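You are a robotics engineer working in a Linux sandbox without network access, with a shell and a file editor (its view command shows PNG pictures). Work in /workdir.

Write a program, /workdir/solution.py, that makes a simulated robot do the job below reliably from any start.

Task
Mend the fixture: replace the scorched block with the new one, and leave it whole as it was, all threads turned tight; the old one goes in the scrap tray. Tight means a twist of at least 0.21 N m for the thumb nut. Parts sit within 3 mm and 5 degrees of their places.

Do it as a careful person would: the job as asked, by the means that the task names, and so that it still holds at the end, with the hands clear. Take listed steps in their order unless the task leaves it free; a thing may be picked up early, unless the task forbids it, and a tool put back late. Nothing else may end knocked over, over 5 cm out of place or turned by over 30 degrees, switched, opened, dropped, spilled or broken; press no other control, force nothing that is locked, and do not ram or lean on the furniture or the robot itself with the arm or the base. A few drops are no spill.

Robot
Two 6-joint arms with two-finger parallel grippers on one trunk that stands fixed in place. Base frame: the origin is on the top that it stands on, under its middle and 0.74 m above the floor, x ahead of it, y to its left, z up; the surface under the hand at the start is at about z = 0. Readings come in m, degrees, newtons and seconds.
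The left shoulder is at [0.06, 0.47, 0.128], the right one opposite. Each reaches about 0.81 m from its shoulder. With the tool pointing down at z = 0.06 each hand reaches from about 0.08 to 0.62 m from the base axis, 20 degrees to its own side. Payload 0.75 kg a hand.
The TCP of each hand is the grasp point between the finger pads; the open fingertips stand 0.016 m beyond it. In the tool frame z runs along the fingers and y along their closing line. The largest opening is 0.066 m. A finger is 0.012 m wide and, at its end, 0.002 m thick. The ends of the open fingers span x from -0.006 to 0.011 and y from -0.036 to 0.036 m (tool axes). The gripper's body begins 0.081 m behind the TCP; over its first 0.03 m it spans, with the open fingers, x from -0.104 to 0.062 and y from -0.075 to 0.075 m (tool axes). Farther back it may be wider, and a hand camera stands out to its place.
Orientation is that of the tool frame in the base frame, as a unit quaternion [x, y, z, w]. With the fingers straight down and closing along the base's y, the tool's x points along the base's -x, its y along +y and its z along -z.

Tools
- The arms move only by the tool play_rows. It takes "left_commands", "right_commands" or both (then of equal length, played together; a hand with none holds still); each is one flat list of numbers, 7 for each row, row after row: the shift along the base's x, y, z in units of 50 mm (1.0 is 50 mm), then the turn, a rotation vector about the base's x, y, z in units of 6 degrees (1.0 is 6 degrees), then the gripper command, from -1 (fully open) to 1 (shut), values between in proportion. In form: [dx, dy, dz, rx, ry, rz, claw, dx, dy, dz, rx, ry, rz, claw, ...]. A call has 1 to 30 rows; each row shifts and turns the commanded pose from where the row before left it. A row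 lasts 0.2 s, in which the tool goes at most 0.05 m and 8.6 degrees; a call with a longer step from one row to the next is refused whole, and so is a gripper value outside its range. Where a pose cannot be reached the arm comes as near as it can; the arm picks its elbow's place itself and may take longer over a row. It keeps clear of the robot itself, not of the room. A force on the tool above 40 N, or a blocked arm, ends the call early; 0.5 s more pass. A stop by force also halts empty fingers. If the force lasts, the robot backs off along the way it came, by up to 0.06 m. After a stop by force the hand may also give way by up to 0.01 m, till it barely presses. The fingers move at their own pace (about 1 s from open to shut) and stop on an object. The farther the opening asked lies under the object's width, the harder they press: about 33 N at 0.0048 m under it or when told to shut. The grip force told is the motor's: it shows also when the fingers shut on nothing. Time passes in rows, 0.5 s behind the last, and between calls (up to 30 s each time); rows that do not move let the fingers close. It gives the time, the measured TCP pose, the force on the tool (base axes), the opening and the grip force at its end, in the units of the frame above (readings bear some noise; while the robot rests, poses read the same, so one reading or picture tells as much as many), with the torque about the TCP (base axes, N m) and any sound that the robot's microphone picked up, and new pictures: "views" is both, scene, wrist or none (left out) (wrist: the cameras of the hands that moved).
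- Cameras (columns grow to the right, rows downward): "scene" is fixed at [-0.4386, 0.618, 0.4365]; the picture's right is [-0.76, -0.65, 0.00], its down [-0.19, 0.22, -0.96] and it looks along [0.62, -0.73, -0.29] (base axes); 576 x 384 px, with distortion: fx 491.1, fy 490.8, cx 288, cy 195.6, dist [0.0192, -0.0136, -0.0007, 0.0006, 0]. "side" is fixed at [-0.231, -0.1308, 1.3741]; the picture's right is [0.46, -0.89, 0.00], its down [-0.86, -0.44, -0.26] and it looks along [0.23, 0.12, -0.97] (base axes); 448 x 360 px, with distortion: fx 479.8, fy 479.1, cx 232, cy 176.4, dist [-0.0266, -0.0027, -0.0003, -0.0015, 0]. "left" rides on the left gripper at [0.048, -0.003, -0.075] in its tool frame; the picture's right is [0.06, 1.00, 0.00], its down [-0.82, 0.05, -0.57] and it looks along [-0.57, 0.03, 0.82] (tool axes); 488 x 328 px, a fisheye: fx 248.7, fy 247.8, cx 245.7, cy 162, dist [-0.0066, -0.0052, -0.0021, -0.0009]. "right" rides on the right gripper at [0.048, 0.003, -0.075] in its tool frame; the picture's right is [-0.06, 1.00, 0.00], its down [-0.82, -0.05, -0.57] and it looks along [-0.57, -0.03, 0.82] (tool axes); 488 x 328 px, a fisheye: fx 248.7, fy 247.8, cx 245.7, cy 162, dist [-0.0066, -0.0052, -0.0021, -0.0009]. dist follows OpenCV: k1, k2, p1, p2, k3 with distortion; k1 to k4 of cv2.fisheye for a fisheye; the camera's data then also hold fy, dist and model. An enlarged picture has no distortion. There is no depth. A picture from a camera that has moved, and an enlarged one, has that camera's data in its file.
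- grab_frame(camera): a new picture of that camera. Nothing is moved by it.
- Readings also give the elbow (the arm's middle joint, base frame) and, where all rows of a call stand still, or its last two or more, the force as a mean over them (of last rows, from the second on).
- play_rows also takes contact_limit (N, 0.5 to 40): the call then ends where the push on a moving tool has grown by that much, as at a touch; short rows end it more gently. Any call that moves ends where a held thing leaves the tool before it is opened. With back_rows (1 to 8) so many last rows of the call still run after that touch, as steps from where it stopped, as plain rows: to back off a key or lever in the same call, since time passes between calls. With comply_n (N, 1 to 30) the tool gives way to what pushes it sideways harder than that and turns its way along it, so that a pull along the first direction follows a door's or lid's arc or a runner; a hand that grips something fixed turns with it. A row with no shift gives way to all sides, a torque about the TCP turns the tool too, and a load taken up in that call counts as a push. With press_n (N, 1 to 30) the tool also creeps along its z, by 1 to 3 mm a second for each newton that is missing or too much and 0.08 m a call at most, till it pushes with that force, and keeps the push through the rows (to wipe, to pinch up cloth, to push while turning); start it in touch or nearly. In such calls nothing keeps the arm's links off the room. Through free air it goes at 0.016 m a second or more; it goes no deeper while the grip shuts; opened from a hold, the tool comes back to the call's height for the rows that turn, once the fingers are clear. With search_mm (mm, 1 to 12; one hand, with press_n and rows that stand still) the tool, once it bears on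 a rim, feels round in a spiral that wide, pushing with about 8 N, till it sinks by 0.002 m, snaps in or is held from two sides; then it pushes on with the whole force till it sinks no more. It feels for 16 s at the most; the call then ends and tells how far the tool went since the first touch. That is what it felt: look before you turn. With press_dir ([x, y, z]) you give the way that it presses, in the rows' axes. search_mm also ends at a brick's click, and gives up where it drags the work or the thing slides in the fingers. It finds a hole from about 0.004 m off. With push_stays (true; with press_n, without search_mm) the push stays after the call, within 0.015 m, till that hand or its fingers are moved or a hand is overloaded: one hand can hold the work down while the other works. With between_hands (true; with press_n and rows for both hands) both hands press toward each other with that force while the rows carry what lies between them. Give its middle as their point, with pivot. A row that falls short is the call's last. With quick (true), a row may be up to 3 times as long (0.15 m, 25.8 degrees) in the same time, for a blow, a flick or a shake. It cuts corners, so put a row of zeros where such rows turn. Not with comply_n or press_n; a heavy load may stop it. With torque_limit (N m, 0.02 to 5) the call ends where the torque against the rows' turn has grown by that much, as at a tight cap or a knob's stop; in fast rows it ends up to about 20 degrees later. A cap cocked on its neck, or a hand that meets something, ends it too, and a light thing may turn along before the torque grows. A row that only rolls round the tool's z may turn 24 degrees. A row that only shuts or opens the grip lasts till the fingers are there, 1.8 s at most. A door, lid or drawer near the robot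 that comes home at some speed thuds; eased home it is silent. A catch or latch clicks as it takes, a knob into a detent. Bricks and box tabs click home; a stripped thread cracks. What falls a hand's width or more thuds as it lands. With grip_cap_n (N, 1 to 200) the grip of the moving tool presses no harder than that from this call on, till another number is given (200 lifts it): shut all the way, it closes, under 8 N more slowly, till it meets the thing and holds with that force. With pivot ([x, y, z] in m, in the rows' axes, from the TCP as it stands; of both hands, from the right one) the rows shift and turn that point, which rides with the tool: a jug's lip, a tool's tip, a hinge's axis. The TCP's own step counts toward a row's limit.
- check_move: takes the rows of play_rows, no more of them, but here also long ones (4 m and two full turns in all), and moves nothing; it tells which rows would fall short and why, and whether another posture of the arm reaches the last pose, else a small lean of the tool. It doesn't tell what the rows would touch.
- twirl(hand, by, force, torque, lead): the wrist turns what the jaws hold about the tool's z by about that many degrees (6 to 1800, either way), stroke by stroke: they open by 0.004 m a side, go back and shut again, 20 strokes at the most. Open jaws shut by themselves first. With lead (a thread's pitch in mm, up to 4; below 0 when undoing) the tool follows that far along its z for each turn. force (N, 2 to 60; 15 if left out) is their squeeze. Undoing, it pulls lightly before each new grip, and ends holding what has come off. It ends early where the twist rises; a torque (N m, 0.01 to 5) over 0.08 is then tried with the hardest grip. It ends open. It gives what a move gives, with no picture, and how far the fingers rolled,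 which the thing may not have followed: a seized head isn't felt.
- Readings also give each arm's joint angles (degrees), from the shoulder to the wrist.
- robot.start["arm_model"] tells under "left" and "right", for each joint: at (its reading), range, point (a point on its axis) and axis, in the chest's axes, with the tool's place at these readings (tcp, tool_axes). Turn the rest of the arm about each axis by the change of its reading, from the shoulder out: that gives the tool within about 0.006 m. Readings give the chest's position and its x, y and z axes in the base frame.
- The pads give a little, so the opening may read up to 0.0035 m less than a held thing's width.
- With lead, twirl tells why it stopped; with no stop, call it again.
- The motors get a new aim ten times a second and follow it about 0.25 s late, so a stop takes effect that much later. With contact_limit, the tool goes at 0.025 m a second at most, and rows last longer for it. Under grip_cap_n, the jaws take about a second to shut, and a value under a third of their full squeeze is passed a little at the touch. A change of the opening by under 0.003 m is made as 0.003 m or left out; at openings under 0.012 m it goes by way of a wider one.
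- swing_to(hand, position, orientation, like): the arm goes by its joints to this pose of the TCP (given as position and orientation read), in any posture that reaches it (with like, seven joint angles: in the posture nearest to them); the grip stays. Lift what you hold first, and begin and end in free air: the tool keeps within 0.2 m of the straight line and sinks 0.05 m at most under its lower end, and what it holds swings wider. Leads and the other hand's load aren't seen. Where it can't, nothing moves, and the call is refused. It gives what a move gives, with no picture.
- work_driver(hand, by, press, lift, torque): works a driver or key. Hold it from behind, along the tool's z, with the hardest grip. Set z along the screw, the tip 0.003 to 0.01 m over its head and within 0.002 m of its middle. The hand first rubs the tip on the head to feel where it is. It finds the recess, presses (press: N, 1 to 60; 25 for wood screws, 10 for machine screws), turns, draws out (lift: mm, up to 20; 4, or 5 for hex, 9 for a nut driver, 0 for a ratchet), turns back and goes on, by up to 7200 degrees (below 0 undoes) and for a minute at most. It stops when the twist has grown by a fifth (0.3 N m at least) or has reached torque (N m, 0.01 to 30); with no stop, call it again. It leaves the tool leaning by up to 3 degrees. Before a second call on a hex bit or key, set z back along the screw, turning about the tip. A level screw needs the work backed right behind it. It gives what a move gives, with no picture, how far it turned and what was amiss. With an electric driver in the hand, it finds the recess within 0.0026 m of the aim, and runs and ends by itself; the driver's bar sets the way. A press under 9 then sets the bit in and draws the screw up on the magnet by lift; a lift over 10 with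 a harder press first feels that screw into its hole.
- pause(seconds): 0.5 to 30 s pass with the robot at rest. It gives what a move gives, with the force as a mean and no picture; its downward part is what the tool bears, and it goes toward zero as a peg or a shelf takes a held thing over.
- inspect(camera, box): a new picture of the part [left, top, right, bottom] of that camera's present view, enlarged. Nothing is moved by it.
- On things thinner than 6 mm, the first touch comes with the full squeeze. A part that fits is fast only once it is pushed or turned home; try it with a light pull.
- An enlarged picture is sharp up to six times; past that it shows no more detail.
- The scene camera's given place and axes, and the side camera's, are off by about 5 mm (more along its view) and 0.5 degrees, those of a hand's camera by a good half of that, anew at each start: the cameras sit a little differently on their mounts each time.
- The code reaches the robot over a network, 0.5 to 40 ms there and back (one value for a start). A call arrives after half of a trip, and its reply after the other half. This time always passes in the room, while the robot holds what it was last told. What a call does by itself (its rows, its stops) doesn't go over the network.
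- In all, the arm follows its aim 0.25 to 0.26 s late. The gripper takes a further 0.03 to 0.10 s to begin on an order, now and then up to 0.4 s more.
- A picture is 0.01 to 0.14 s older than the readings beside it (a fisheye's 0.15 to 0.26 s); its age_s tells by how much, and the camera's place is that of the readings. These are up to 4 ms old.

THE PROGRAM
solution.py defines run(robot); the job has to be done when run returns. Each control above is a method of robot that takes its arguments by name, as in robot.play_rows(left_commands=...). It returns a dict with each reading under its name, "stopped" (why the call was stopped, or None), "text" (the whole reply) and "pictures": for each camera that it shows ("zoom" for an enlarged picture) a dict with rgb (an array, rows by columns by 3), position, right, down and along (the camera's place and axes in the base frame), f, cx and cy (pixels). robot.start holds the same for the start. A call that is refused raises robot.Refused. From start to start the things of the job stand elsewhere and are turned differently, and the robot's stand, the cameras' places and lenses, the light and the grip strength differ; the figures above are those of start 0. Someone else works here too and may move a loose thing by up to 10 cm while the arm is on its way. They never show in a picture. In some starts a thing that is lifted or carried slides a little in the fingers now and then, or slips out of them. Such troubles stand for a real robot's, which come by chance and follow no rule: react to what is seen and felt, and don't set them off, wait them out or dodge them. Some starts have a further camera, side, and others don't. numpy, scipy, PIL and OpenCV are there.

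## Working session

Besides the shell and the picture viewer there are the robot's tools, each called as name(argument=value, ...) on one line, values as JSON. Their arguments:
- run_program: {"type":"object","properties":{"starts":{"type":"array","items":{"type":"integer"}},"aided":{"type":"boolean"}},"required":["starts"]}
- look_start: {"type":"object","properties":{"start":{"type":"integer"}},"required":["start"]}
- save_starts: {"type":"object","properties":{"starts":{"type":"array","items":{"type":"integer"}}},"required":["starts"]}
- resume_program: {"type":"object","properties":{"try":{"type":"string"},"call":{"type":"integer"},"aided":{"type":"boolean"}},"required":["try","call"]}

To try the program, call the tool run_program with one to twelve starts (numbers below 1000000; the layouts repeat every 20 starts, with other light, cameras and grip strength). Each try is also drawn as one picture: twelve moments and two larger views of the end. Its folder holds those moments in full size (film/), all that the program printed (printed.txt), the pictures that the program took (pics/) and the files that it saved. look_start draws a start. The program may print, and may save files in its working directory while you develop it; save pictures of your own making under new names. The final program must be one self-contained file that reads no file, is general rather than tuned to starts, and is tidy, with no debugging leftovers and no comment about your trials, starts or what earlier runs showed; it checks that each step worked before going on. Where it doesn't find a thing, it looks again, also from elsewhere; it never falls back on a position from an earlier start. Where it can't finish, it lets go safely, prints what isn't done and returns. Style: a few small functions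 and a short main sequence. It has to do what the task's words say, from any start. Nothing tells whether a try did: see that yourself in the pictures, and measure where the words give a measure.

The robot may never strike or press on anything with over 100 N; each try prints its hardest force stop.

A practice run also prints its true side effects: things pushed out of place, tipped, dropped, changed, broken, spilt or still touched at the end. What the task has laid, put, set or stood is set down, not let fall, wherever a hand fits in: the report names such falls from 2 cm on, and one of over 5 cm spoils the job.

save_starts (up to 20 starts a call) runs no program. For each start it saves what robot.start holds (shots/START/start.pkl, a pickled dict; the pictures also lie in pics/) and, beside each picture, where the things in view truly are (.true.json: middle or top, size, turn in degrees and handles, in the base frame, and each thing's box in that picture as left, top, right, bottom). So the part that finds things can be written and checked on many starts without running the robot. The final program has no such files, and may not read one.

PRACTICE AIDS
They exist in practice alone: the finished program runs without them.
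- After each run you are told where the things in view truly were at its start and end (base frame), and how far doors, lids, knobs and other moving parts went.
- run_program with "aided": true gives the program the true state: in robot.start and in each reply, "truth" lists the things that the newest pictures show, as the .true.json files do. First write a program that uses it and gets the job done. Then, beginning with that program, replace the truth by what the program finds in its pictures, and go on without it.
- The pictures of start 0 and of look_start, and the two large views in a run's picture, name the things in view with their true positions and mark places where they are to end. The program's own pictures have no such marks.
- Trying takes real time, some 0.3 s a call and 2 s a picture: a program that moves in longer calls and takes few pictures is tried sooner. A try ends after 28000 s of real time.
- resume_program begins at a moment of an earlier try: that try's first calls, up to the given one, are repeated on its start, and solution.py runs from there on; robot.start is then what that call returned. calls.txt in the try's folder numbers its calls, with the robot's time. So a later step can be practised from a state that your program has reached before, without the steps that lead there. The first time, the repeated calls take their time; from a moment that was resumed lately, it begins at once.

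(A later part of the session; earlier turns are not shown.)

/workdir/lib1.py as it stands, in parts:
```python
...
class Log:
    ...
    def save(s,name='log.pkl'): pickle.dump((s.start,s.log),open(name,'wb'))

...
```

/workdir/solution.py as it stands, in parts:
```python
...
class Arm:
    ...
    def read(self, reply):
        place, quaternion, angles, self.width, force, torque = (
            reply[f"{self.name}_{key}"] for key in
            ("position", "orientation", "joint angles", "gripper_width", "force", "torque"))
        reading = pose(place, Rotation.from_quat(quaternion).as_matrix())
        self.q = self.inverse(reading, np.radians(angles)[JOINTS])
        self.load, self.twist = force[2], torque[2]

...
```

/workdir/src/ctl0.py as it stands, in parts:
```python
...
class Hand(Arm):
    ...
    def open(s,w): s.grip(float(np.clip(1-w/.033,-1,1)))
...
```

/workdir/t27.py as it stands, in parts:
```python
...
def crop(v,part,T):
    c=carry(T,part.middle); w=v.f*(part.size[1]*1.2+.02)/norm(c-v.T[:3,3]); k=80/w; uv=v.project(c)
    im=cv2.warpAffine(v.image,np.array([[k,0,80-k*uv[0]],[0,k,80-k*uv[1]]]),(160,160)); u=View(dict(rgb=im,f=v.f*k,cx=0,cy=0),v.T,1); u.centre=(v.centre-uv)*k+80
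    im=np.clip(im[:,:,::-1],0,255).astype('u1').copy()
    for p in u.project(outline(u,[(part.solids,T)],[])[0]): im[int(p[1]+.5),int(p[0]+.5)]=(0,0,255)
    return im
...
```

run_program(starts=[604,605,606,607,608,609,610,611,612,613,614,615])

```text
start 604: the program ran to its end; ended at 1193 s after 1081 calls; force stops 0; side effects: none; picture: runs/041_start604/film.png
truly, at the start (base frame, m): new block middle [0.162, 0.212, 0.016], turned 123.0 degrees; nest plate middle [0.17, 0.01, 0.073], turned -90.0 degrees; pressure bridge middle [0.17, 0.01, 0.099], turned -90.0 degrees; thrust collar middle [0.17, 0.078, 0.121], turned -90.0 degrees; spacer sleeve middle [0.17, -0.058, 0.09], turned -90.0 degrees; thrust collar middle [0.17, -0.058, 0.121], turned -90.0 degrees; thumb nut middle [0.17, 0.078, 0.134], turned -90.0 degrees; thumb nut middle [0.17, -0.058, 0.134], turned -90.0 degrees; scorched block middle [0.17, 0.01, 0.06], turned -90.0 degrees; scrap bin top [0.228, -0.249, 0.004], turned -71.0 degrees; leaflet middle [0.459, 0.034, 0.133], turned -92.0 degrees; scrap tray middle [0.228, -0.249, 0.023], turned -71.0 degrees
truly, at the end (base frame, m): new block middle [0.17, 0.01, 0.06], turned 90.0 degrees; nest plate middle [0.17, 0.009, 0.073], turned -90.0 degrees; pressure bridge middle [0.17, 0.011, 0.099], turned -90.0 degrees; thrust collar middle [0.17, 0.078, 0.121], turned -90.0 degrees; spacer sleeve middle [0.17, -0.058, 0.09], turned -90.0 degrees; thrust collar middle [0.17, -0.057, 0.121], turned -91.0 degrees; thumb nut middle [0.17, 0.078, 0.134], turned -18.0 degrees; thumb nut middle [0.17, -0.058, 0.134], turned 21.0 degrees; scorched block middle [0.227, -0.25, 0.02], turned -161.0 degrees; scrap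 bin top [0.228, -0.249, 0.004], turned -71.0 degrees; scrap tray middle [0.228, -0.249, 0.023], turned -71.0 degrees
A nut is tightened with 0.49 N m.
A nut is tightened with 0.53 N m.

start 605: the program ran to its end; ended at 1183 s after 1060 calls; force stops 0; side effects: none; picture: runs/041_start605/film.png
truly, at the start (base frame, m): new block middle [0.243, 0.146, 0.016], turned -104.0 degrees; nest plate middle [0.17, 0.01, 0.073], turned -90.0 degrees; pressure bridge middle [0.17, 0.01, 0.099], turned -90.0 degrees; spacer sleeve middle [0.17, 0.078, 0.09], turned -90.0 degrees; thrust collar middle [0.17, 0.078, 0.121], turned -90.0 degrees; spacer sleeve middle [0.17, -0.058, 0.09], turned -90.0 degrees; thrust collar middle [0.17, -0.058, 0.121], turned -90.0 degrees; thumb nut middle [0.17, 0.078, 0.134], turned -90.0 degrees; thumb nut middle [0.17, -0.058, 0.134], turned -90.0 degrees; scorched block middle [0.17, 0.01, 0.06], turned -90.0 degrees; scrap bin top [0.134, -0.25, 0.004], turned -122.0 degrees; leaflet middle [0.461, 0.009, 0.133], turned -77.0 degrees; scrap tray middle [0.134, -0.25, 0.023], turned -122.0 degrees
truly, at the end (base frame, m): new block middle [0.17, 0.01, 0.06], turned -90.0 degrees; nest plate middle [0.17, 0.01, 0.073], turned -90.0 degrees; pressure bridge middle [0.171, 0.01, 0.099], turned -90.0 degrees; spacer sleeve middle [0.17, 0.078, 0.09], turned -91.0 degrees; thrust collar middle [0.17, 0.078, 0.121], turned -90.0 degrees; spacer sleeve middle [0.17, -0.058, 0.09], turned -89.0 degrees; thrust collar middle [0.17, -0.058, 0.121], turned -91.0 degrees; thumb nut middle [0.17, 0.078, 0.134], turned -18.0 degrees; thumb nut middle [0.17, -0.058, 0.134], turned 4.0 degrees; scorched block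 middle [0.135, -0.247, 0.02], turned -32.0 degrees; scrap bin top [0.134, -0.25, 0.004], turned -122.0 degrees; scrap tray middle [0.134, -0.25, 0.023], turned -122.0 degrees
A nut is tightened with 0.52 N m.
A nut is tightened with 0.58 N m.

start 606: the program ran to its end; ended at 1209 s after 1081 calls; force stops 0; side effects: none; picture: runs/041_start606/film.png
truly, at the start (base frame, m): new block middle [0.127, 0.26, 0.016], turned 149.0 degrees; nest plate middle [0.22, 0.06, 0.073], turned -90.0 degrees; pressure bridge middle [0.22, 0.06, 0.099], turned -90.0 degrees; spacer sleeve middle [0.22, 0.128, 0.09], turned -90.0 degrees; thrust collar middle [0.22, 0.128, 0.121], turned -90.0 degrees; spacer sleeve middle [0.22, -0.008, 0.09], turned -90.0 degrees; thrust collar middle [0.22, -0.008, 0.121], turned -90.0 degrees; thumb nut middle [0.22, 0.128, 0.134], turned -90.0 degrees; thumb nut middle [0.22, -0.008, 0.134], turned -90.0 degrees; scorched block middle [0.22, 0.06, 0.06], turned -90.0 degrees; scrap bin top [0.316, -0.248, 0.004], turned -92.0 degrees; leaflet middle [0.495, 0.108, 0.133], turned -72.0 degrees; scrap tray middle [0.316, -0.248, 0.023], turned -92.0 degrees
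truly, at the end (base frame, m): new block middle [0.22, 0.06, 0.06], turned 90.0 degrees; nest plate middle [0.221, 0.059, 0.073], turned -90.0 degrees; pressure bridge middle [0.22, 0.06, 0.099], turned -90.0 degrees; spacer sleeve middle [0.221, 0.128, 0.09], turned -91.0 degrees; thrust collar middle [0.221, 0.128, 0.121], turned -90.0 degrees; spacer sleeve middle [0.22, -0.008, 0.09], turned -90.0 degrees; thrust collar middle [0.221, -0.008, 0.121], turned -91.0 degrees; thumb nut middle [0.22, 0.128, 0.134], turned -103.0 degrees; thumb nut middle [0.22, -0.008, 0.134], turned 24.0 degrees; scorched block middle [0.314, -0.243, 0.02], turned -1.0 degrees; scrap bin top [0.316, -0.247, 0.004], turned -92.0 degrees; scrap tray middle [0.316, -0.247, 0.023], turned -92.0 degrees
A nut is tightened with 0.51 N m.
Mishap: the nut is not where it was
A nut is tightened with 0.58 N m.

start 607: the program ran to its end; ended at 1199 s after 1055 calls; force stops 0; side effects: none; picture: runs/041_start607/film.png
truly, at the start (base frame, m): new block middle [0.191, 0.307, 0.016], turned 81.0 degrees; nest plate middle [0.22, -0.04, 0.073], turned -90.0 degrees; pressure bridge middle [0.22, -0.04, 0.099], turned -90.0 degrees; spacer sleeve middle [0.22, 0.028, 0.09], turned -90.0 degrees; thrust collar middle [0.22, 0.028, 0.121], turned -90.0 degrees; thrust collar middle [0.22, -0.108, 0.121], turned -90.0 degrees; thumb nut middle [0.22, 0.028, 0.134], turned -90.0 degrees; thumb nut middle [0.22, -0.108, 0.134], turned -90.0 degrees; scorched block middle [0.22, -0.04, 0.06], turned -90.0 degrees; scrap bin top [0.243, -0.383, 0.004], turned -52.0 degrees; leaflet middle [0.499, 0.09, 0.133], turned -103.0 degrees; scrap tray middle [0.243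, -0.383, 0.023], turned -52.0 degrees
truly, at the end (base frame, m): new block middle [0.22, -0.04, 0.06], turned 90.0 degrees; nest plate middle [0.221, -0.039, 0.073], turned -90.0 degrees; pressure bridge middle [0.22, -0.04, 0.099], turned -90.0 degrees; spacer sleeve middle [0.221, 0.028, 0.09], turned -90.0 degrees; thrust collar middle [0.221, 0.028, 0.121], turned -89.0 degrees; spacer sleeve middle [0.22, -0.108, 0.09], turned -91.0 degrees; thrust collar middle [0.221, -0.108, 0.121], turned -91.0 degrees; thumb nut middle [0.22, 0.028, 0.134], turned -10.0 degrees; thumb nut middle [0.22, -0.108, 0.134], turned 20.0 degrees; scorched block middle [0.243, -0.38, 0.02], turned -142.0 degrees; scrap bin top [0.243, -0.383, 0.004], turned -52.0 degrees; scrap tray middle [0.243, -0.383, 0.023], turned -52.0 degrees
A nut is tightened with 0.54 N m.
A nut is tightened with 0.53 N m.

start 608: the program ran to its end; ended at 1221 s after 1084 calls; force stops 0; side effects: none; picture: runs/041_start608/film.png
truly, at the start (base frame, m): new block middle [0.141, 0.233, 0.016], turned 21.0 degrees; nest plate middle [0.17, 0.01, 0.073], turned -90.0 degrees; pressure bridge middle [0.17, 0.01, 0.099], turned -90.0 degrees; spacer sleeve middle [0.17, 0.078, 0.09], turned -90.0 degrees; thrust collar middle [0.17, 0.078, 0.121], turned -90.0 degrees; spacer sleeve middle [0.17, -0.058, 0.09], turned -90.0 degrees; thrust collar middle [0.17, -0.058, 0.121], turned -90.0 degrees; thumb nut middle [0.17, 0.078, 0.134], turned -90.0 degrees; thumb nut middle [0.17, -0.058, 0.134], turned -90.0 degrees; scorched block middle [0.17, 0.01, 0.06], turned -90.0 degrees; scrap bin top [0.218, -0.261, 0.004], turned -79.0 degrees; leaflet middle [0.446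, 0.164, 0.133], turned -98.0 degrees; scrap tray middle [0.218, -0.261, 0.023], turned -79.0 degrees
truly, at the end (base frame, m): new block middle [0.17, 0.01, 0.06], turned 90.0 degrees; nest plate middle [0.171, 0.009, 0.073], turned -90.0 degrees; pressure bridge middle [0.17, 0.01, 0.099], turned -90.0 degrees; spacer sleeve middle [0.17, 0.078, 0.09], turned -90.0 degrees; thrust collar middle [0.171, 0.078, 0.121], turned -90.0 degrees; spacer sleeve middle [0.17, -0.058, 0.09], turned -90.0 degrees; thrust collar middle [0.17, -0.058, 0.121], turned -91.0 degrees; thumb nut middle [0.17, 0.078, 0.134], turned 7.0 degrees; thumb nut middle [0.17, -0.058, 0.134], turned 2.0 degrees; scorched block middle [0.217, -0.259, 0.02], turned -169.0 degrees; scrap bin top [0.218, -0.261, 0.004], turned -79.0 degrees; scrap tray middle [0.218, -0.261, 0.023], turned -79.0 degrees; leaflet middle [0.446, 0.164, 0.133], turned -98.0 degrees
A nut is tightened with 0.58 N m.
Mishap: the nut is not where it was
A nut is tightened with 0.49 N m.

start 609: the program ran to its end; ended at 1225 s after 1098 calls; force stops 0; side effects: none; picture: runs/041_start609/film.png
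truly, at the start (base frame, m): new block middle [0.276, 0.12, 0.016], turned -103.0 degrees; nest plate middle [0.22, -0.09, 0.073], turned -90.0 degrees; pressure bridge middle [0.22, -0.09, 0.099], turned -90.0 degrees; spacer sleeve middle [0.22, -0.022, 0.09], turned -90.0 degrees; thrust collar middle [0.22, -0.022, 0.121], turned -90.0 degrees; spacer sleeve middle [0.22, -0.158, 0.09], turned -90.0 degrees; thrust collar middle [0.22, -0.158, 0.121], turned -90.0 degrees; thumb nut middle [0.22, -0.022, 0.134], turned -90.0 degrees; thumb nut middle [0.22, -0.158, 0.134], turned -90.0 degrees; scorched block middle [0.22, -0.09, 0.06], turned -90.0 degrees; scrap bin top [0.298, -0.377, 0.004], turned -120.0 degrees; scrap tray middle [0.298, -0.377, 0.023], turned -120.0 degrees
truly, at the end (base frame, m): new block middle [0.22, -0.09, 0.06], turned -90.0 degrees; nest plate middle [0.22, -0.089, 0.073], turned -90.0 degrees; pressure bridge middle [0.22, -0.09, 0.099], turned -90.0 degrees; spacer sleeve middle [0.221, -0.022, 0.09], turned -90.0 degrees; thrust collar middle [0.221, -0.022, 0.121], turned -90.0 degrees; spacer sleeve middle [0.22, -0.158, 0.09], turned -90.0 degrees; thrust collar middle [0.22, -0.158, 0.121], turned -92.0 degrees; thumb nut middle [0.22, -0.022, 0.134], turned -6.0 degrees; thumb nut middle [0.22, -0.158, 0.134], turned 27.0 degrees; scorched block middle [0.299, -0.374, 0.02], turned -30.0 degrees; scrap bin top [0.298, -0.377, 0.004], turned -120.0 degrees; scrap tray middle [0.298, -0.377, 0.023], turned -120.0 degrees
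Mishap: the bridge has not stayed where it was put
A nut is tightened with 0.50 N m.
A nut is tightened with 0.50 N m.

start 610: the program ran to its end; ended at 1193 s after 1067 calls; force stops 0; side effects: none; picture: runs/041_start610/film.png
truly, at the start (base frame, m): new block middle [0.187, 0.269, 0.016], turned 125.0 degrees; nest plate middle [0.22, 0.06, 0.073], turned -90.0 degrees; pressure bridge middle [0.22, 0.06, 0.099], turned -90.0 degrees; spacer sleeve middle [0.22, 0.128, 0.09], turned -90.0 degrees; thrust collar middle [0.22, 0.128, 0.121], turned -90.0 degrees; spacer sleeve middle [0.22, -0.008, 0.09], turned -90.0 degrees; thrust collar middle [0.22, -0.008, 0.121], turned -90.0 degrees; thumb nut middle [0.22, 0.128, 0.134], turned -90.0 degrees; thumb nut middle [0.22, -0.008, 0.134], turned -90.0 degrees; scorched block middle [0.22, 0.06, 0.06], turned -90.0 degrees; scrap bin top [0.216, -0.242, 0.004], turned -63.0 degrees; leaflet middle [0.435, 0.17, 0.133], turned -96.0 degrees; scrap tray middle [0.216, -0.242, 0.023], turned -63.0 degrees
truly, at the end (base frame, m): new block middle [0.22, 0.06, 0.06], turned 90.0 degrees; nest plate middle [0.22, 0.06, 0.073], turned -90.0 degrees; pressure bridge middle [0.22, 0.06, 0.099], turned -90.0 degrees; spacer sleeve middle [0.221, 0.128, 0.09], turned -90.0 degrees; thrust collar middle [0.221, 0.128, 0.121], turned -90.0 degrees; spacer sleeve middle [0.22, -0.008, 0.09], turned -90.0 degrees; thrust collar middle [0.22, -0.008, 0.121], turned -90.0 degrees; thumb nut middle [0.22, 0.128, 0.134], turned -25.0 degrees; thumb nut middle [0.22, -0.008, 0.134], turned 30.0 degrees; scorched block middle [0.219, -0.242, 0.02], turned -154.0 degrees; scrap bin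 top [0.216, -0.242, 0.004], turned -63.0 degrees; scrap tray middle [0.216, -0.242, 0.023], turned -63.0 degrees; leaflet middle [0.435, 0.17, 0.133], turned -96.0 degrees
A nut is tightened with 0.50 N m.
A nut is tightened with 0.52 N m.

start 611: the program ran to its end; ended at 1140 s after 1024 calls; force stops 0; side effects: none; picture: runs/041_start611/film.png
truly, at the start (base frame, m): new block middle [0.238, 0.178, 0.016], turned 61.0 degrees; nest plate middle [0.17, 0.01, 0.073], turned -90.0 degrees; pressure bridge middle [0.17, 0.01, 0.099], turned -90.0 degrees; spacer sleeve middle [0.17, 0.078, 0.09], turned -90.0 degrees; thrust collar middle [0.17, 0.078, 0.121], turned -90.0 degrees; spacer sleeve middle [0.17, -0.058, 0.09], turned -90.0 degrees; thrust collar middle [0.17, -0.058, 0.121], turned -90.0 degrees; thumb nut middle [0.17, 0.078, 0.134], turned -90.0 degrees; thumb nut middle [0.17, -0.058, 0.134], turned -90.0 degrees; scorched block middle [0.17, 0.01, 0.06], turned -90.0 degrees; scrap bin top [0.189, -0.25, 0.004], turned -83.0 degrees; leaflet middle [0.442, -0.041, 0.133], turned -96.0 degrees; scrap tray middle [0.189, -0.25, 0.023], turned -83.0 degrees
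truly, at the end (base frame, m): new block middle [0.17, 0.01, 0.06], turned 90.0 degrees; nest plate middle [0.17, 0.01, 0.073], turned -90.0 degrees; pressure bridge middle [0.17, 0.01, 0.099], turned -90.0 degrees; spacer sleeve middle [0.17, 0.078, 0.09], turned -90.0 degrees; thrust collar middle [0.171, 0.078, 0.121], turned -90.0 degrees; spacer sleeve middle [0.17, -0.058, 0.09], turned -90.0 degrees; thrust collar middle [0.17, -0.057, 0.121], turned -91.0 degrees; thumb nut middle [0.17, 0.078, 0.134], turned -20.0 degrees; thumb nut middle [0.17, -0.058, 0.134], turned 7.0 degrees; scorched block middle [0.189, -0.249, 0.02], turned -173.0 degrees; scrap bin top [0.189, -0.25, 0.004], turned -83.0 degrees; scrap tray middle [0.189, -0.25, 0.023], turned -83.0 degrees
A nut is tightened with 0.66 N m.
A nut is tightened with 0.52 N m.

start 612: the program ran to its end; ended at 1183 s after 1063 calls; force stops 0; side effects: none; picture: runs/041_start612/film.png
truly, at the start (base frame, m): new block middle [0.254, 0.192, 0.016], turned 21.0 degrees; nest plate middle [0.22, 0.01, 0.073], turned -90.0 degrees; pressure bridge middle [0.22, 0.01, 0.099], turned -90.0 degrees; spacer sleeve middle [0.22, 0.078, 0.09], turned -90.0 degrees; thrust collar middle [0.22, 0.078, 0.121], turned -90.0 degrees; spacer sleeve middle [0.22, -0.058, 0.09], turned -90.0 degrees; thrust collar middle [0.22, -0.058, 0.121], turned -90.0 degrees; thumb nut middle [0.22, 0.078, 0.134], turned -90.0 degrees; thumb nut middle [0.22, -0.058, 0.134], turned -90.0 degrees; scorched block middle [0.22, 0.01, 0.06], turned -90.0 degrees; scrap bin top [0.294, -0.209, 0.004], turned -106.0 degrees; scrap tray middle [0.294, -0.209, 0.023], turned -106.0 degrees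; leaflet middle [0.535, 0.118, 0.133], turned -91.0 degrees
truly, at the end (base frame, m): new block middle [0.22, 0.01, 0.06], turned 90.0 degrees; nest plate middle [0.221, 0.01, 0.073], turned -90.0 degrees; pressure bridge middle [0.22, 0.01, 0.099], turned -90.0 degrees; spacer sleeve middle [0.22, 0.078, 0.09], turned -105.0 degrees; thrust collar middle [0.22, 0.077, 0.121], turned -90.0 degrees; spacer sleeve middle [0.22, -0.058, 0.09], turned -90.0 degrees; thrust collar middle [0.221, -0.058, 0.121], turned -91.0 degrees; thumb nut middle [0.22, 0.078, 0.134], turned -28.0 degrees; thumb nut middle [0.22, -0.058, 0.134], turned 16.0 degrees; scorched block middle [0.295, -0.208, 0.02], turned -17.0 degrees; scrap bin top [0.294, -0.209, 0.004], turned -106.0 degrees; scrap tray middle [0.294, -0.209, 0.023], turned -106.0 degrees
A nut is tightened with 0.62 N m.
A nut is tightened with 0.53 N m.

start 613: the program ran to its end; ended at 1215 s after 1081 calls; force stops 0; side effects: none; picture: runs/041_start613/film.png
truly, at the start (base frame, m): new block middle [0.338, 0.191, 0.016], turned -124.0 degrees; nest plate middle [0.27, 0.01, 0.073], turned -90.0 degrees; pressure bridge middle [0.27, 0.01, 0.099], turned -90.0 degrees; thrust collar middle [0.27, 0.078, 0.121], turned -90.0 degrees; spacer sleeve middle [0.27, -0.058, 0.09], turned -90.0 degrees; thrust collar middle [0.27, -0.058, 0.121], turned -90.0 degrees; thumb nut middle [0.27, 0.078, 0.134], turned -90.0 degrees; thumb nut middle [0.27, -0.058, 0.134], turned -90.0 degrees; scorched block middle [0.27, 0.01, 0.06], turned -90.0 degrees; scrap bin top [0.224, -0.273, 0.004], turned -82.0 degrees; scrap tray middle [0.224, -0.273, 0.023], turned -82.0 degrees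; leaflet middle [0.556, -0.057, 0.133], turned -83.0 degrees
truly, at the end (base frame, m): new block middle [0.27, 0.01, 0.06], turned -90.0 degrees; nest plate middle [0.271, 0.009, 0.073], turned -90.0 degrees; pressure bridge middle [0.271, 0.01, 0.099], turned -90.0 degrees; thrust collar middle [0.271, 0.078, 0.121], turned -90.0 degrees; spacer sleeve middle [0.27, -0.058, 0.09], turned -90.0 degrees; thrust collar middle [0.27, -0.058, 0.121], turned -90.0 degrees; thumb nut middle [0.27, 0.078, 0.134], turned -24.0 degrees; thumb nut middle [0.27, -0.058, 0.134], turned 13.0 degrees; scorched block middle [0.221, -0.273, 0.02], turned -172.0 degrees; scrap bin top [0.224, -0.273, 0.004], turned -82.0 degrees; scrap tray middle [0.224, -0.273, 0.023], turned -82.0 degrees
A nut is tightened with 0.52 N m.
A nut is tightened with 0.59 N m.

start 614: the program ran to its end; ended at 1246 s after 1100 calls; force stops 0; side effects: none; picture: runs/041_start614/film.png
truly, at the start (base frame, m): new block middle [0.305, 0.245, 0.016], turned -135.0 degrees; nest plate middle [0.22, -0.04, 0.073], turned -90.0 degrees; pressure bridge middle [0.22, -0.04, 0.099], turned -90.0 degrees; spacer sleeve middle [0.22, 0.028, 0.09], turned -90.0 degrees; thrust collar middle [0.22, 0.028, 0.121], turned -90.0 degrees; spacer sleeve middle [0.22, -0.108, 0.09], turned -90.0 degrees; thrust collar middle [0.22, -0.108, 0.121], turned -90.0 degrees; thumb nut middle [0.22, 0.028, 0.134], turned -90.0 degrees; thumb nut middle [0.22, -0.108, 0.134], turned -90.0 degrees; scorched block middle [0.22, -0.04, 0.06], turned -90.0 degrees; scrap bin top [0.249, -0.276, 0.004], turned -61.0 degrees; scrap tray middle [0.249, -0.276, 0.023], turned -61.0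 degrees; leaflet middle [0.509, -0.113, 0.133], turned -86.0 degrees
truly, at the end (base frame, m): new block middle [0.22, -0.04, 0.06], turned -90.0 degrees; nest plate middle [0.22, -0.04, 0.073], turned -90.0 degrees; pressure bridge middle [0.22, -0.039, 0.099], turned -90.0 degrees; spacer sleeve middle [0.221, 0.028, 0.09], turned -88.0 degrees; thrust collar middle [0.221, 0.028, 0.121], turned -90.0 degrees; spacer sleeve middle [0.22, -0.108, 0.09], turned -90.0 degrees; thrust collar middle [0.22, -0.107, 0.121], turned 162.0 degrees; thumb nut middle [0.22, 0.028, 0.134], turned -3.0 degrees; thumb nut middle [0.22, -0.108, 0.134], turned 4.0 degrees; scorched block middle [0.249, -0.273, 0.02], turned -151.0 degrees; scrap bin top [0.249, -0.276, 0.004], turned -61.0 degrees; scrap tray middle [0.249, -0.276, 0.023], turned -61.0 degrees
A nut is tightened with 0.70 N m.
A nut is tightened with 0.58 N m.

start 615: the program ran to its end; ended at 1249 s after 1105 calls; force stops 0; side effects: none; picture: runs/041_start615/film.png
truly, at the start (base frame, m): new block middle [0.34, 0.11, 0.016], turned -55.0 degrees; nest plate middle [0.27, -0.04, 0.073], turned -90.0 degrees; pressure bridge middle [0.27, -0.04, 0.099], turned -90.0 degrees; spacer sleeve middle [0.27, 0.028, 0.09], turned -90.0 degrees; thrust collar middle [0.27, 0.028, 0.121], turned -90.0 degrees; spacer sleeve middle [0.27, -0.108, 0.09], turned -90.0 degrees; thrust collar middle [0.27, -0.108, 0.121], turned -90.0 degrees; thumb nut middle [0.27, 0.028, 0.134], turned -90.0 degrees; thumb nut middle [0.27, -0.108, 0.134], turned -90.0 degrees; scorched block middle [0.27, -0.04, 0.06], turned -90.0 degrees; scrap bin top [0.242, -0.33, 0.004], turned -72.0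 degrees; scrap tray middle [0.242, -0.33, 0.023], turned -72.0 degrees; leaflet middle [0.562, 0.0, 0.133], turned -76.0 degrees
truly, at the end (base frame, m): new block middle [0.27, -0.04, 0.06], turned -90.0 degrees; nest plate middle [0.27, -0.039, 0.073], turned -90.0 degrees; pressure bridge middle [0.27, -0.04, 0.099], turned -90.0 degrees; spacer sleeve middle [0.27, 0.028, 0.09], turned -90.0 degrees; thrust collar middle [0.27, 0.028, 0.121], turned -90.0 degrees; spacer sleeve middle [0.27, -0.108, 0.09], turned -125.0 degrees; thrust collar middle [0.271, -0.108, 0.121], turned -76.0 degrees; thumb nut middle [0.27, 0.028, 0.134], turned -27.0 degrees; thumb nut middle [0.27, -0.108, 0.134], turned 26.0 degrees; scorched block middle [0.243, -0.329, 0.02], turned -162.0 degrees; scrap bin top [0.242, -0.33, 0.004], turned -72.0 degrees; scrap tray middle [0.242, -0.33, 0.023], turned -72.0 degrees
Mishap: the sleeve is not where it was
A nut is tightened with 0.55 N m.
A nut is tightened with 0.62 N m.
```

```bash
cd /workdir && md5sum solution.py && wc -l solution.py && python3 -c "import ast;ast.parse(open('solution.py').read());print('ok')" && grep -nE "open\(|truth|pickle|imwrite|\.save\(|np\.load" solution.py; ls -d runs/041_* ; ls runs/041_start604 runs/041_start613
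```

```text
11a8a13ba0fd2c9a90ef497eb51ebd4d  solution.py
1517 solution.py
ok
runs/041_start604
runs/041_start605
runs/041_start606
runs/041_start607
runs/041_start608
runs/041_start609
runs/041_start610
runs/041_start611
runs/041_start612
runs/041_start613
runs/041_start614
runs/041_start615
runs/041_start604:
calls.txt
film
film.png
pics
printed.txt
solution.py

runs/041_start613:
calls.txt
film
film.png
pics
printed.txt
solution.py
```

View /workdir/runs/041_start604/film.png

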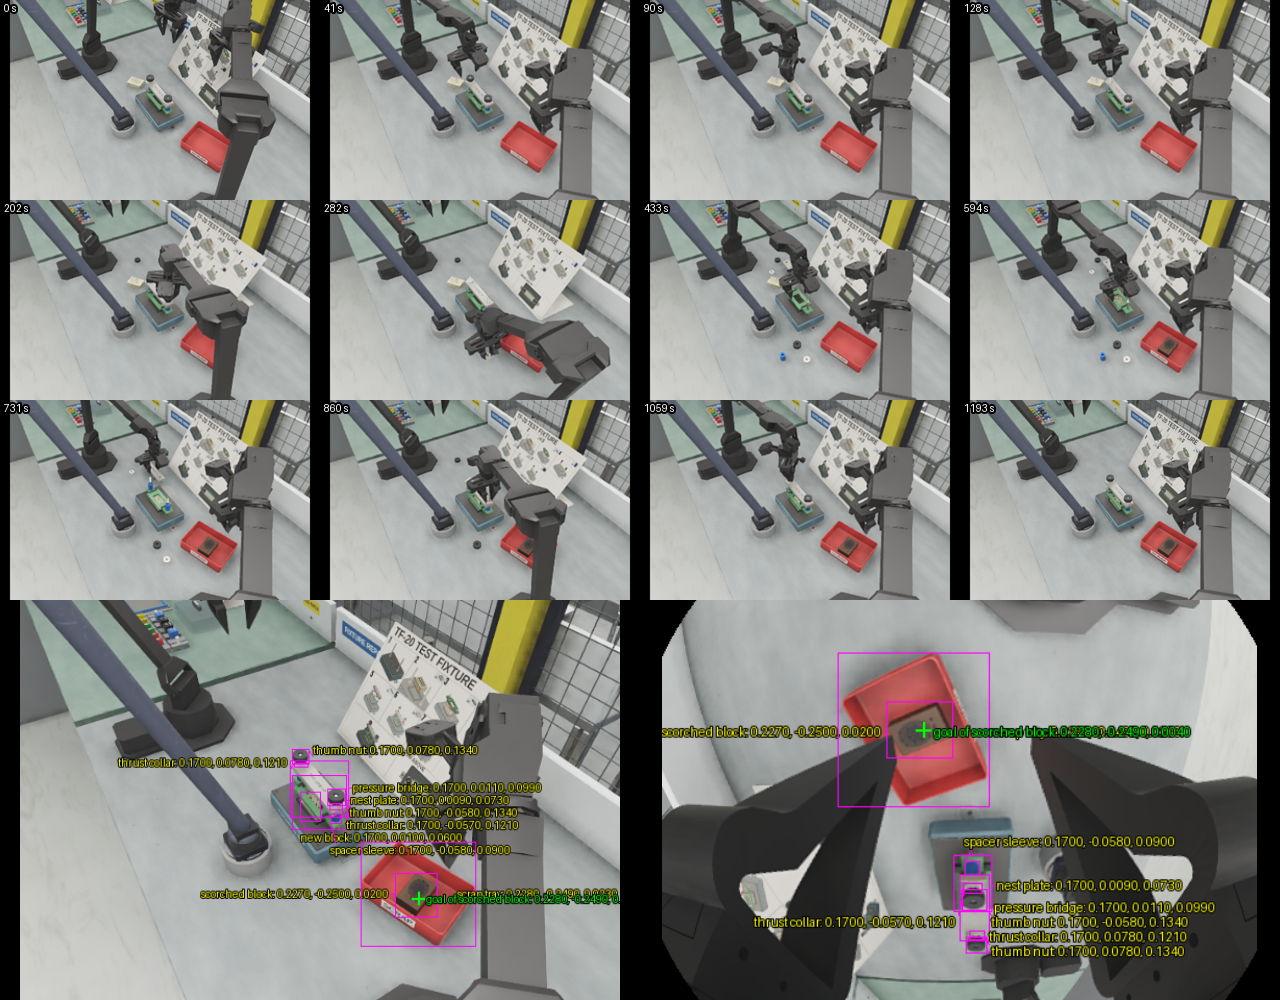

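View /workdir/runs/041_start613/film.png

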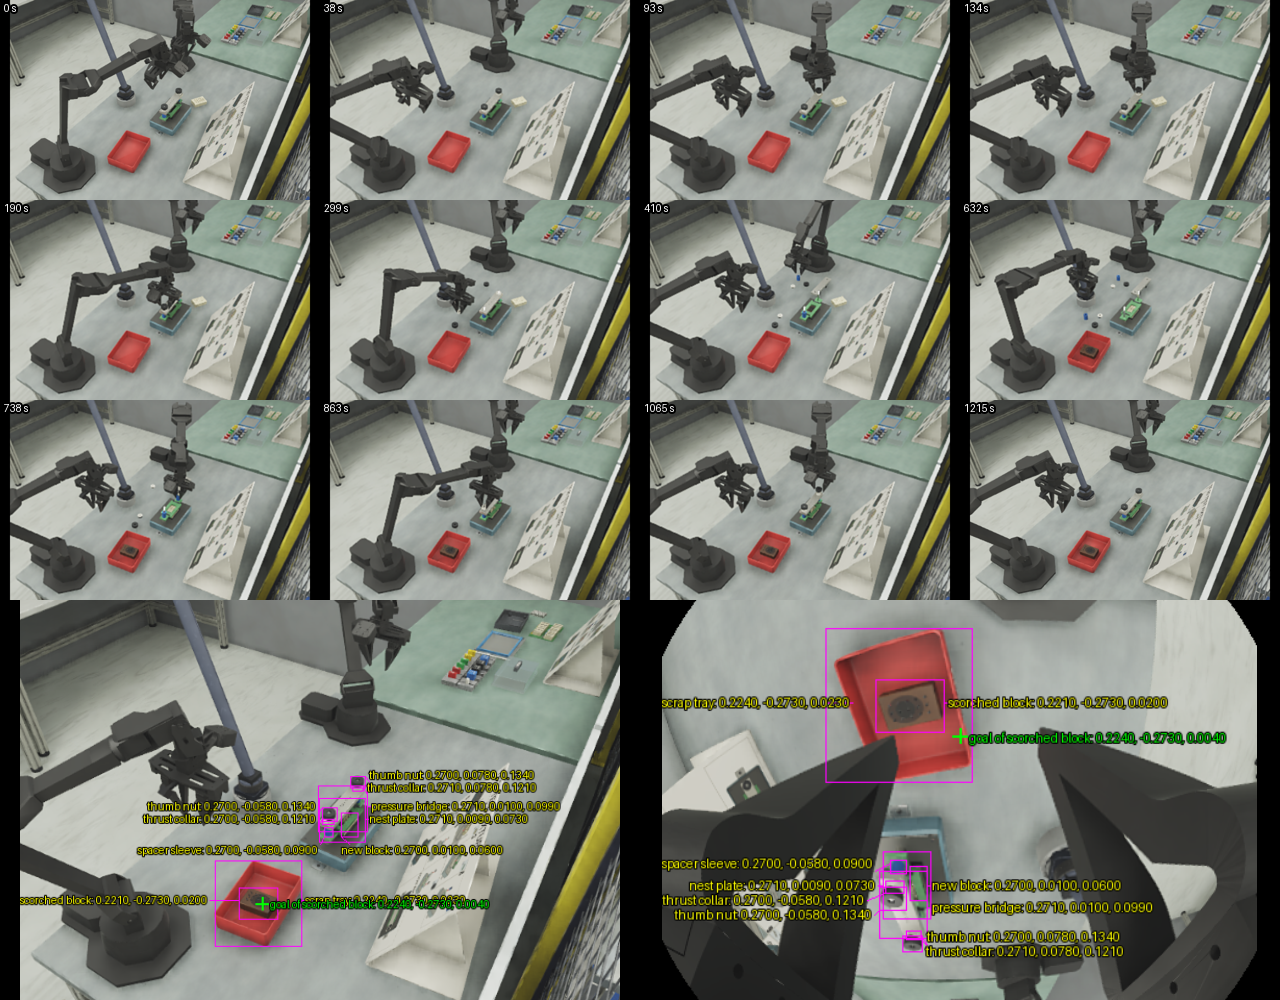

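```bash
cd /workdir && python3 - <<'E'
import glob
from PIL import Image
rows=[]
for s in (604,613):
    fs=sorted(glob.glob(f'runs/041_start{s}/pics/*left*.png'), key=lambda f:int(f.split('/')[-1].split('_')[0]))
    print(s,len(fs),fs[-12:])
    rows.append(fs[-12:])
W,H=366,246
im=Image.new('RGB',(W*4,H*6))
for r,fs in enumerate(rows):
    for i,f in enumerate(fs):
        im.paste(Image.open(f).convert('RGB').resize((W,H)),((i%4)*W,(r*3+i//4)*H))
im.save('tmp/left_sleeve_check.png')
E
tail -n 8 runs/041_start604/printed.txt runs/041_start613/printed.txt; md5sum runs/041_start604/solution.py
```

```text
604 1 ['runs/041_start604/pics/000_left.png']
613 1 ['runs/041_start613/pics/000_left.png']
==> runs/041_start604/printed.txt <==
A nut is tightened with 0.49 N m.
A nut is tightened with 0.53 N m.

==> runs/041_start613/printed.txt <==
A nut is tightened with 0.52 N m.
A nut is tightened with 0.59 N m.
11a8a13ba0fd2c9a90ef497eb51ebd4d  runs/041_start604/solution.py
```

View /workdir/tmp/left_sleeve_check.png

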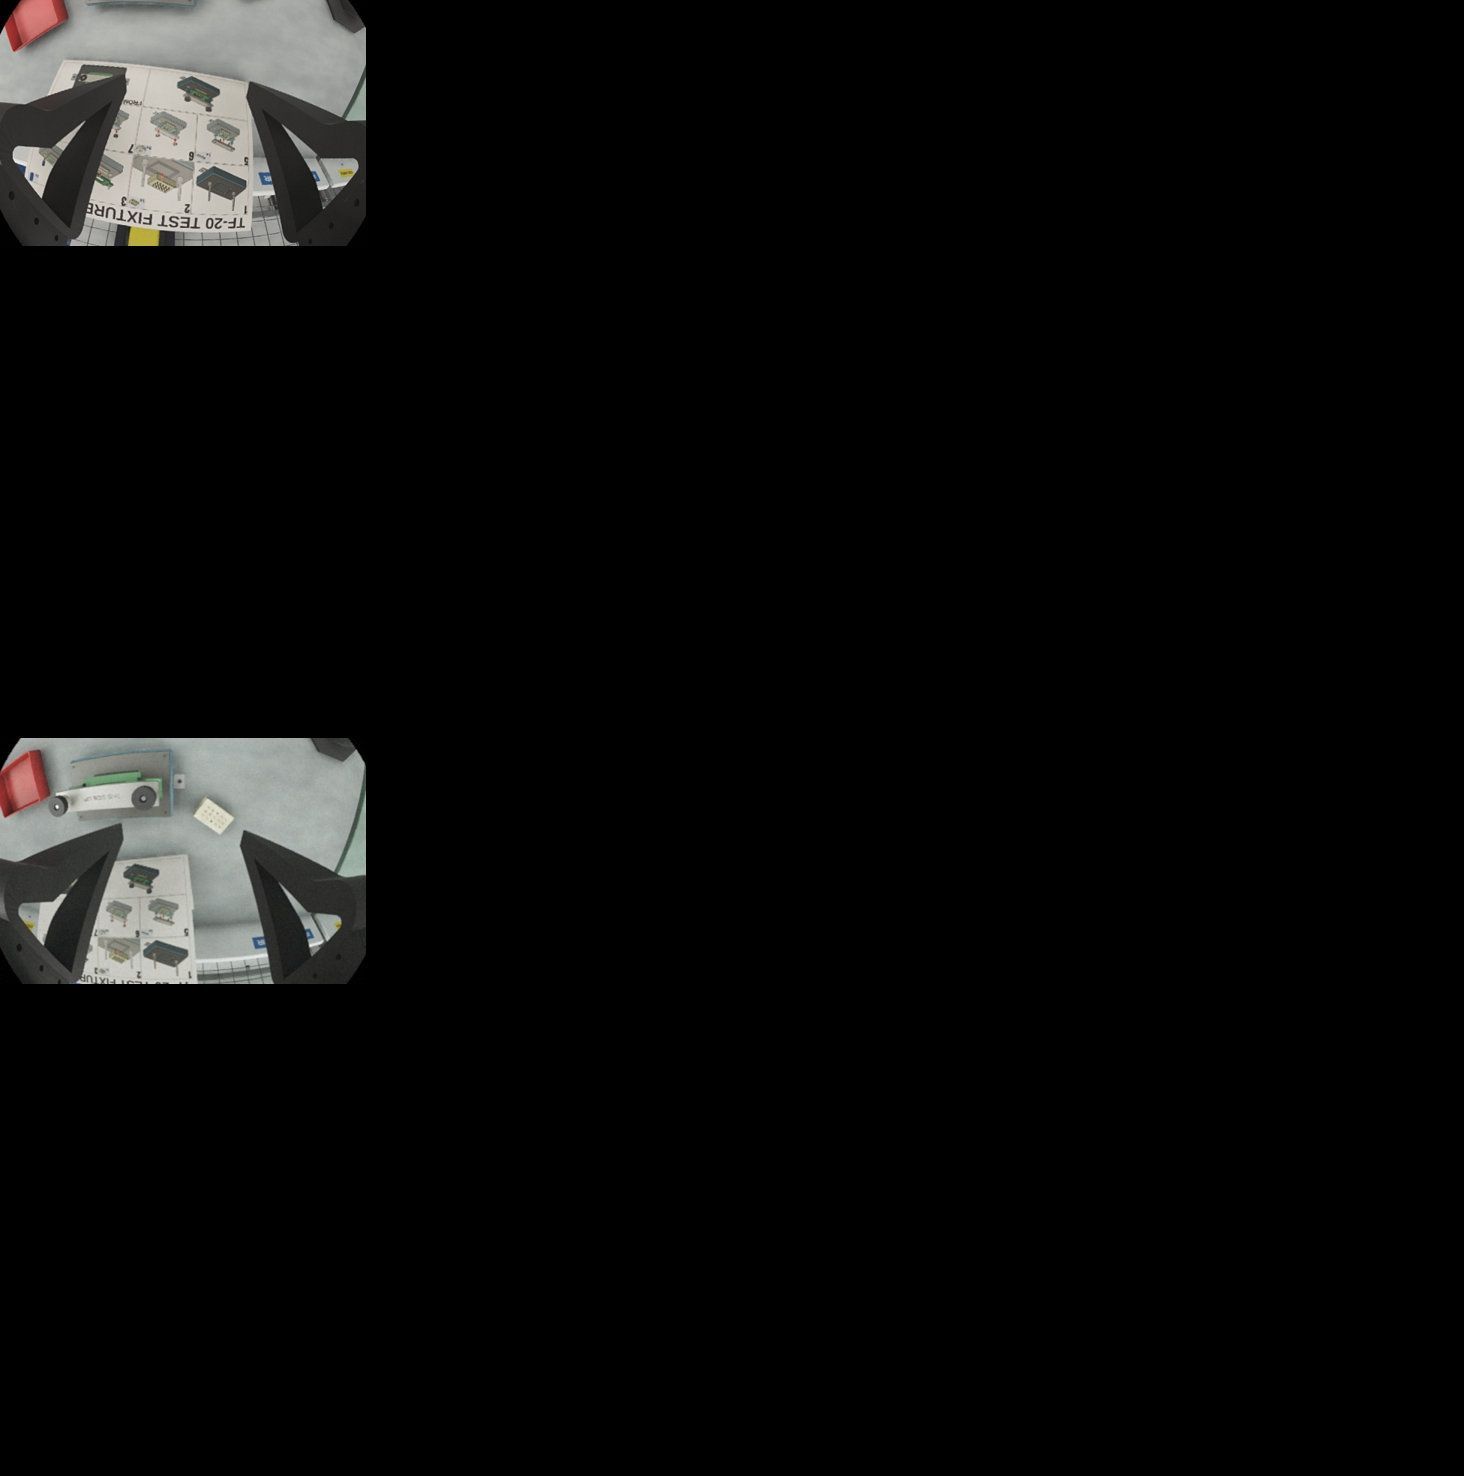

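```bash
cd /workdir && ls runs/041_start604/film runs/041_start613/film; ls runs/041_start604/pics | tail -n 20; ls runs/041_start604/pics | wc -l
```

```text
runs/041_start604/film:
00_0s.png
01_41s.png
02_90s.png
03_128s.png
04_202s.png
05_282s.png
06_433s.png
07_594s.png
08_731s.png
09_860s.png
10_1059s.png
11_1193s.png

runs/041_start613/film:
00_0s.png
01_38s.png
02_93s.png
03_134s.png
04_190s.png
05_299s.png
06_410s.png
07_632s.png
08_738s.png
09_863s.png
10_1065s.png
11_1215s.png
840_zoom.json
840_zoom.png
859_zoom.json
859_zoom.png
867_zoom.json
867_zoom.png
870_zoom.json
870_zoom.png
875_zoom.json
875_zoom.png
879_zoom.json
879_zoom.png
882_zoom.json
882_zoom.png
893_zoom.json
893_zoom.png
988_zoom.json
988_zoom.png
997_zoom.json
997_zoom.png
218
```

```bash
cd /workdir && python3 - <<'E'
import glob
from PIL import Image
im=Image.new('RGB',(1600,800))
for r,(s,c) in enumerate(((604,(0.50,0.47)),(613,(0.53,0.52)))):
    fs=sorted(glob.glob(f'runs/041_start{s}/film/*.png'))[8:]
    for i,f in enumerate(fs):
        a=Image.open(f).convert('RGB'); w,h=a.size
        x,y,d=c[0]*w,c[1]*h,0.2*h
        im.paste(a.crop((int(x-d),int(y-d),int(x+d),int(y+d))).resize((400,400),Image.LANCZOS),(i*400,r*400))
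im.save('tmp/left_sleeve_check2.png')
E
```

```text
(no output)
```

View /workdir/tmp/left_sleeve_check2.png

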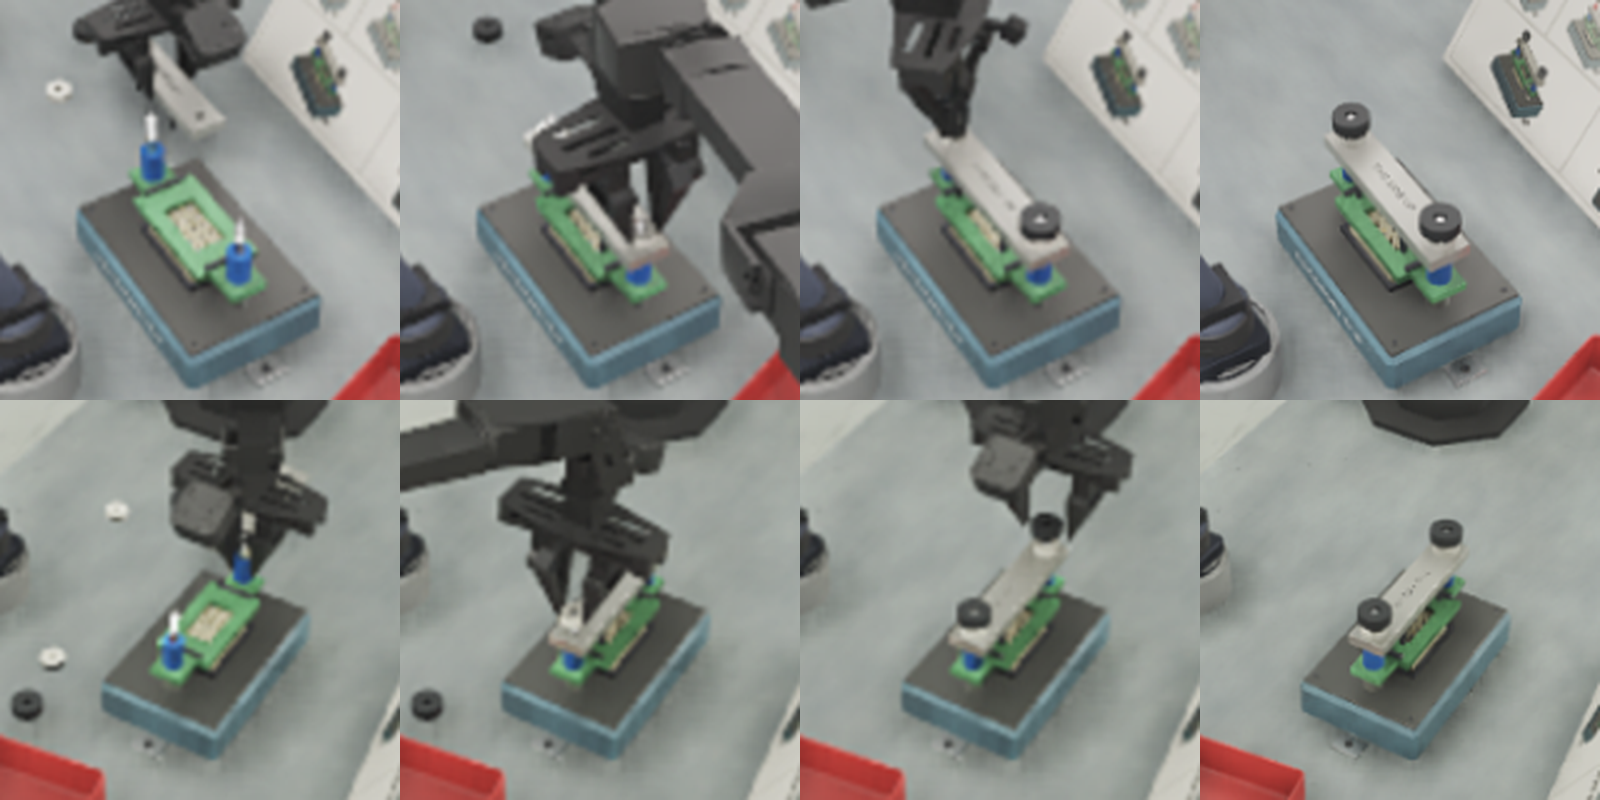

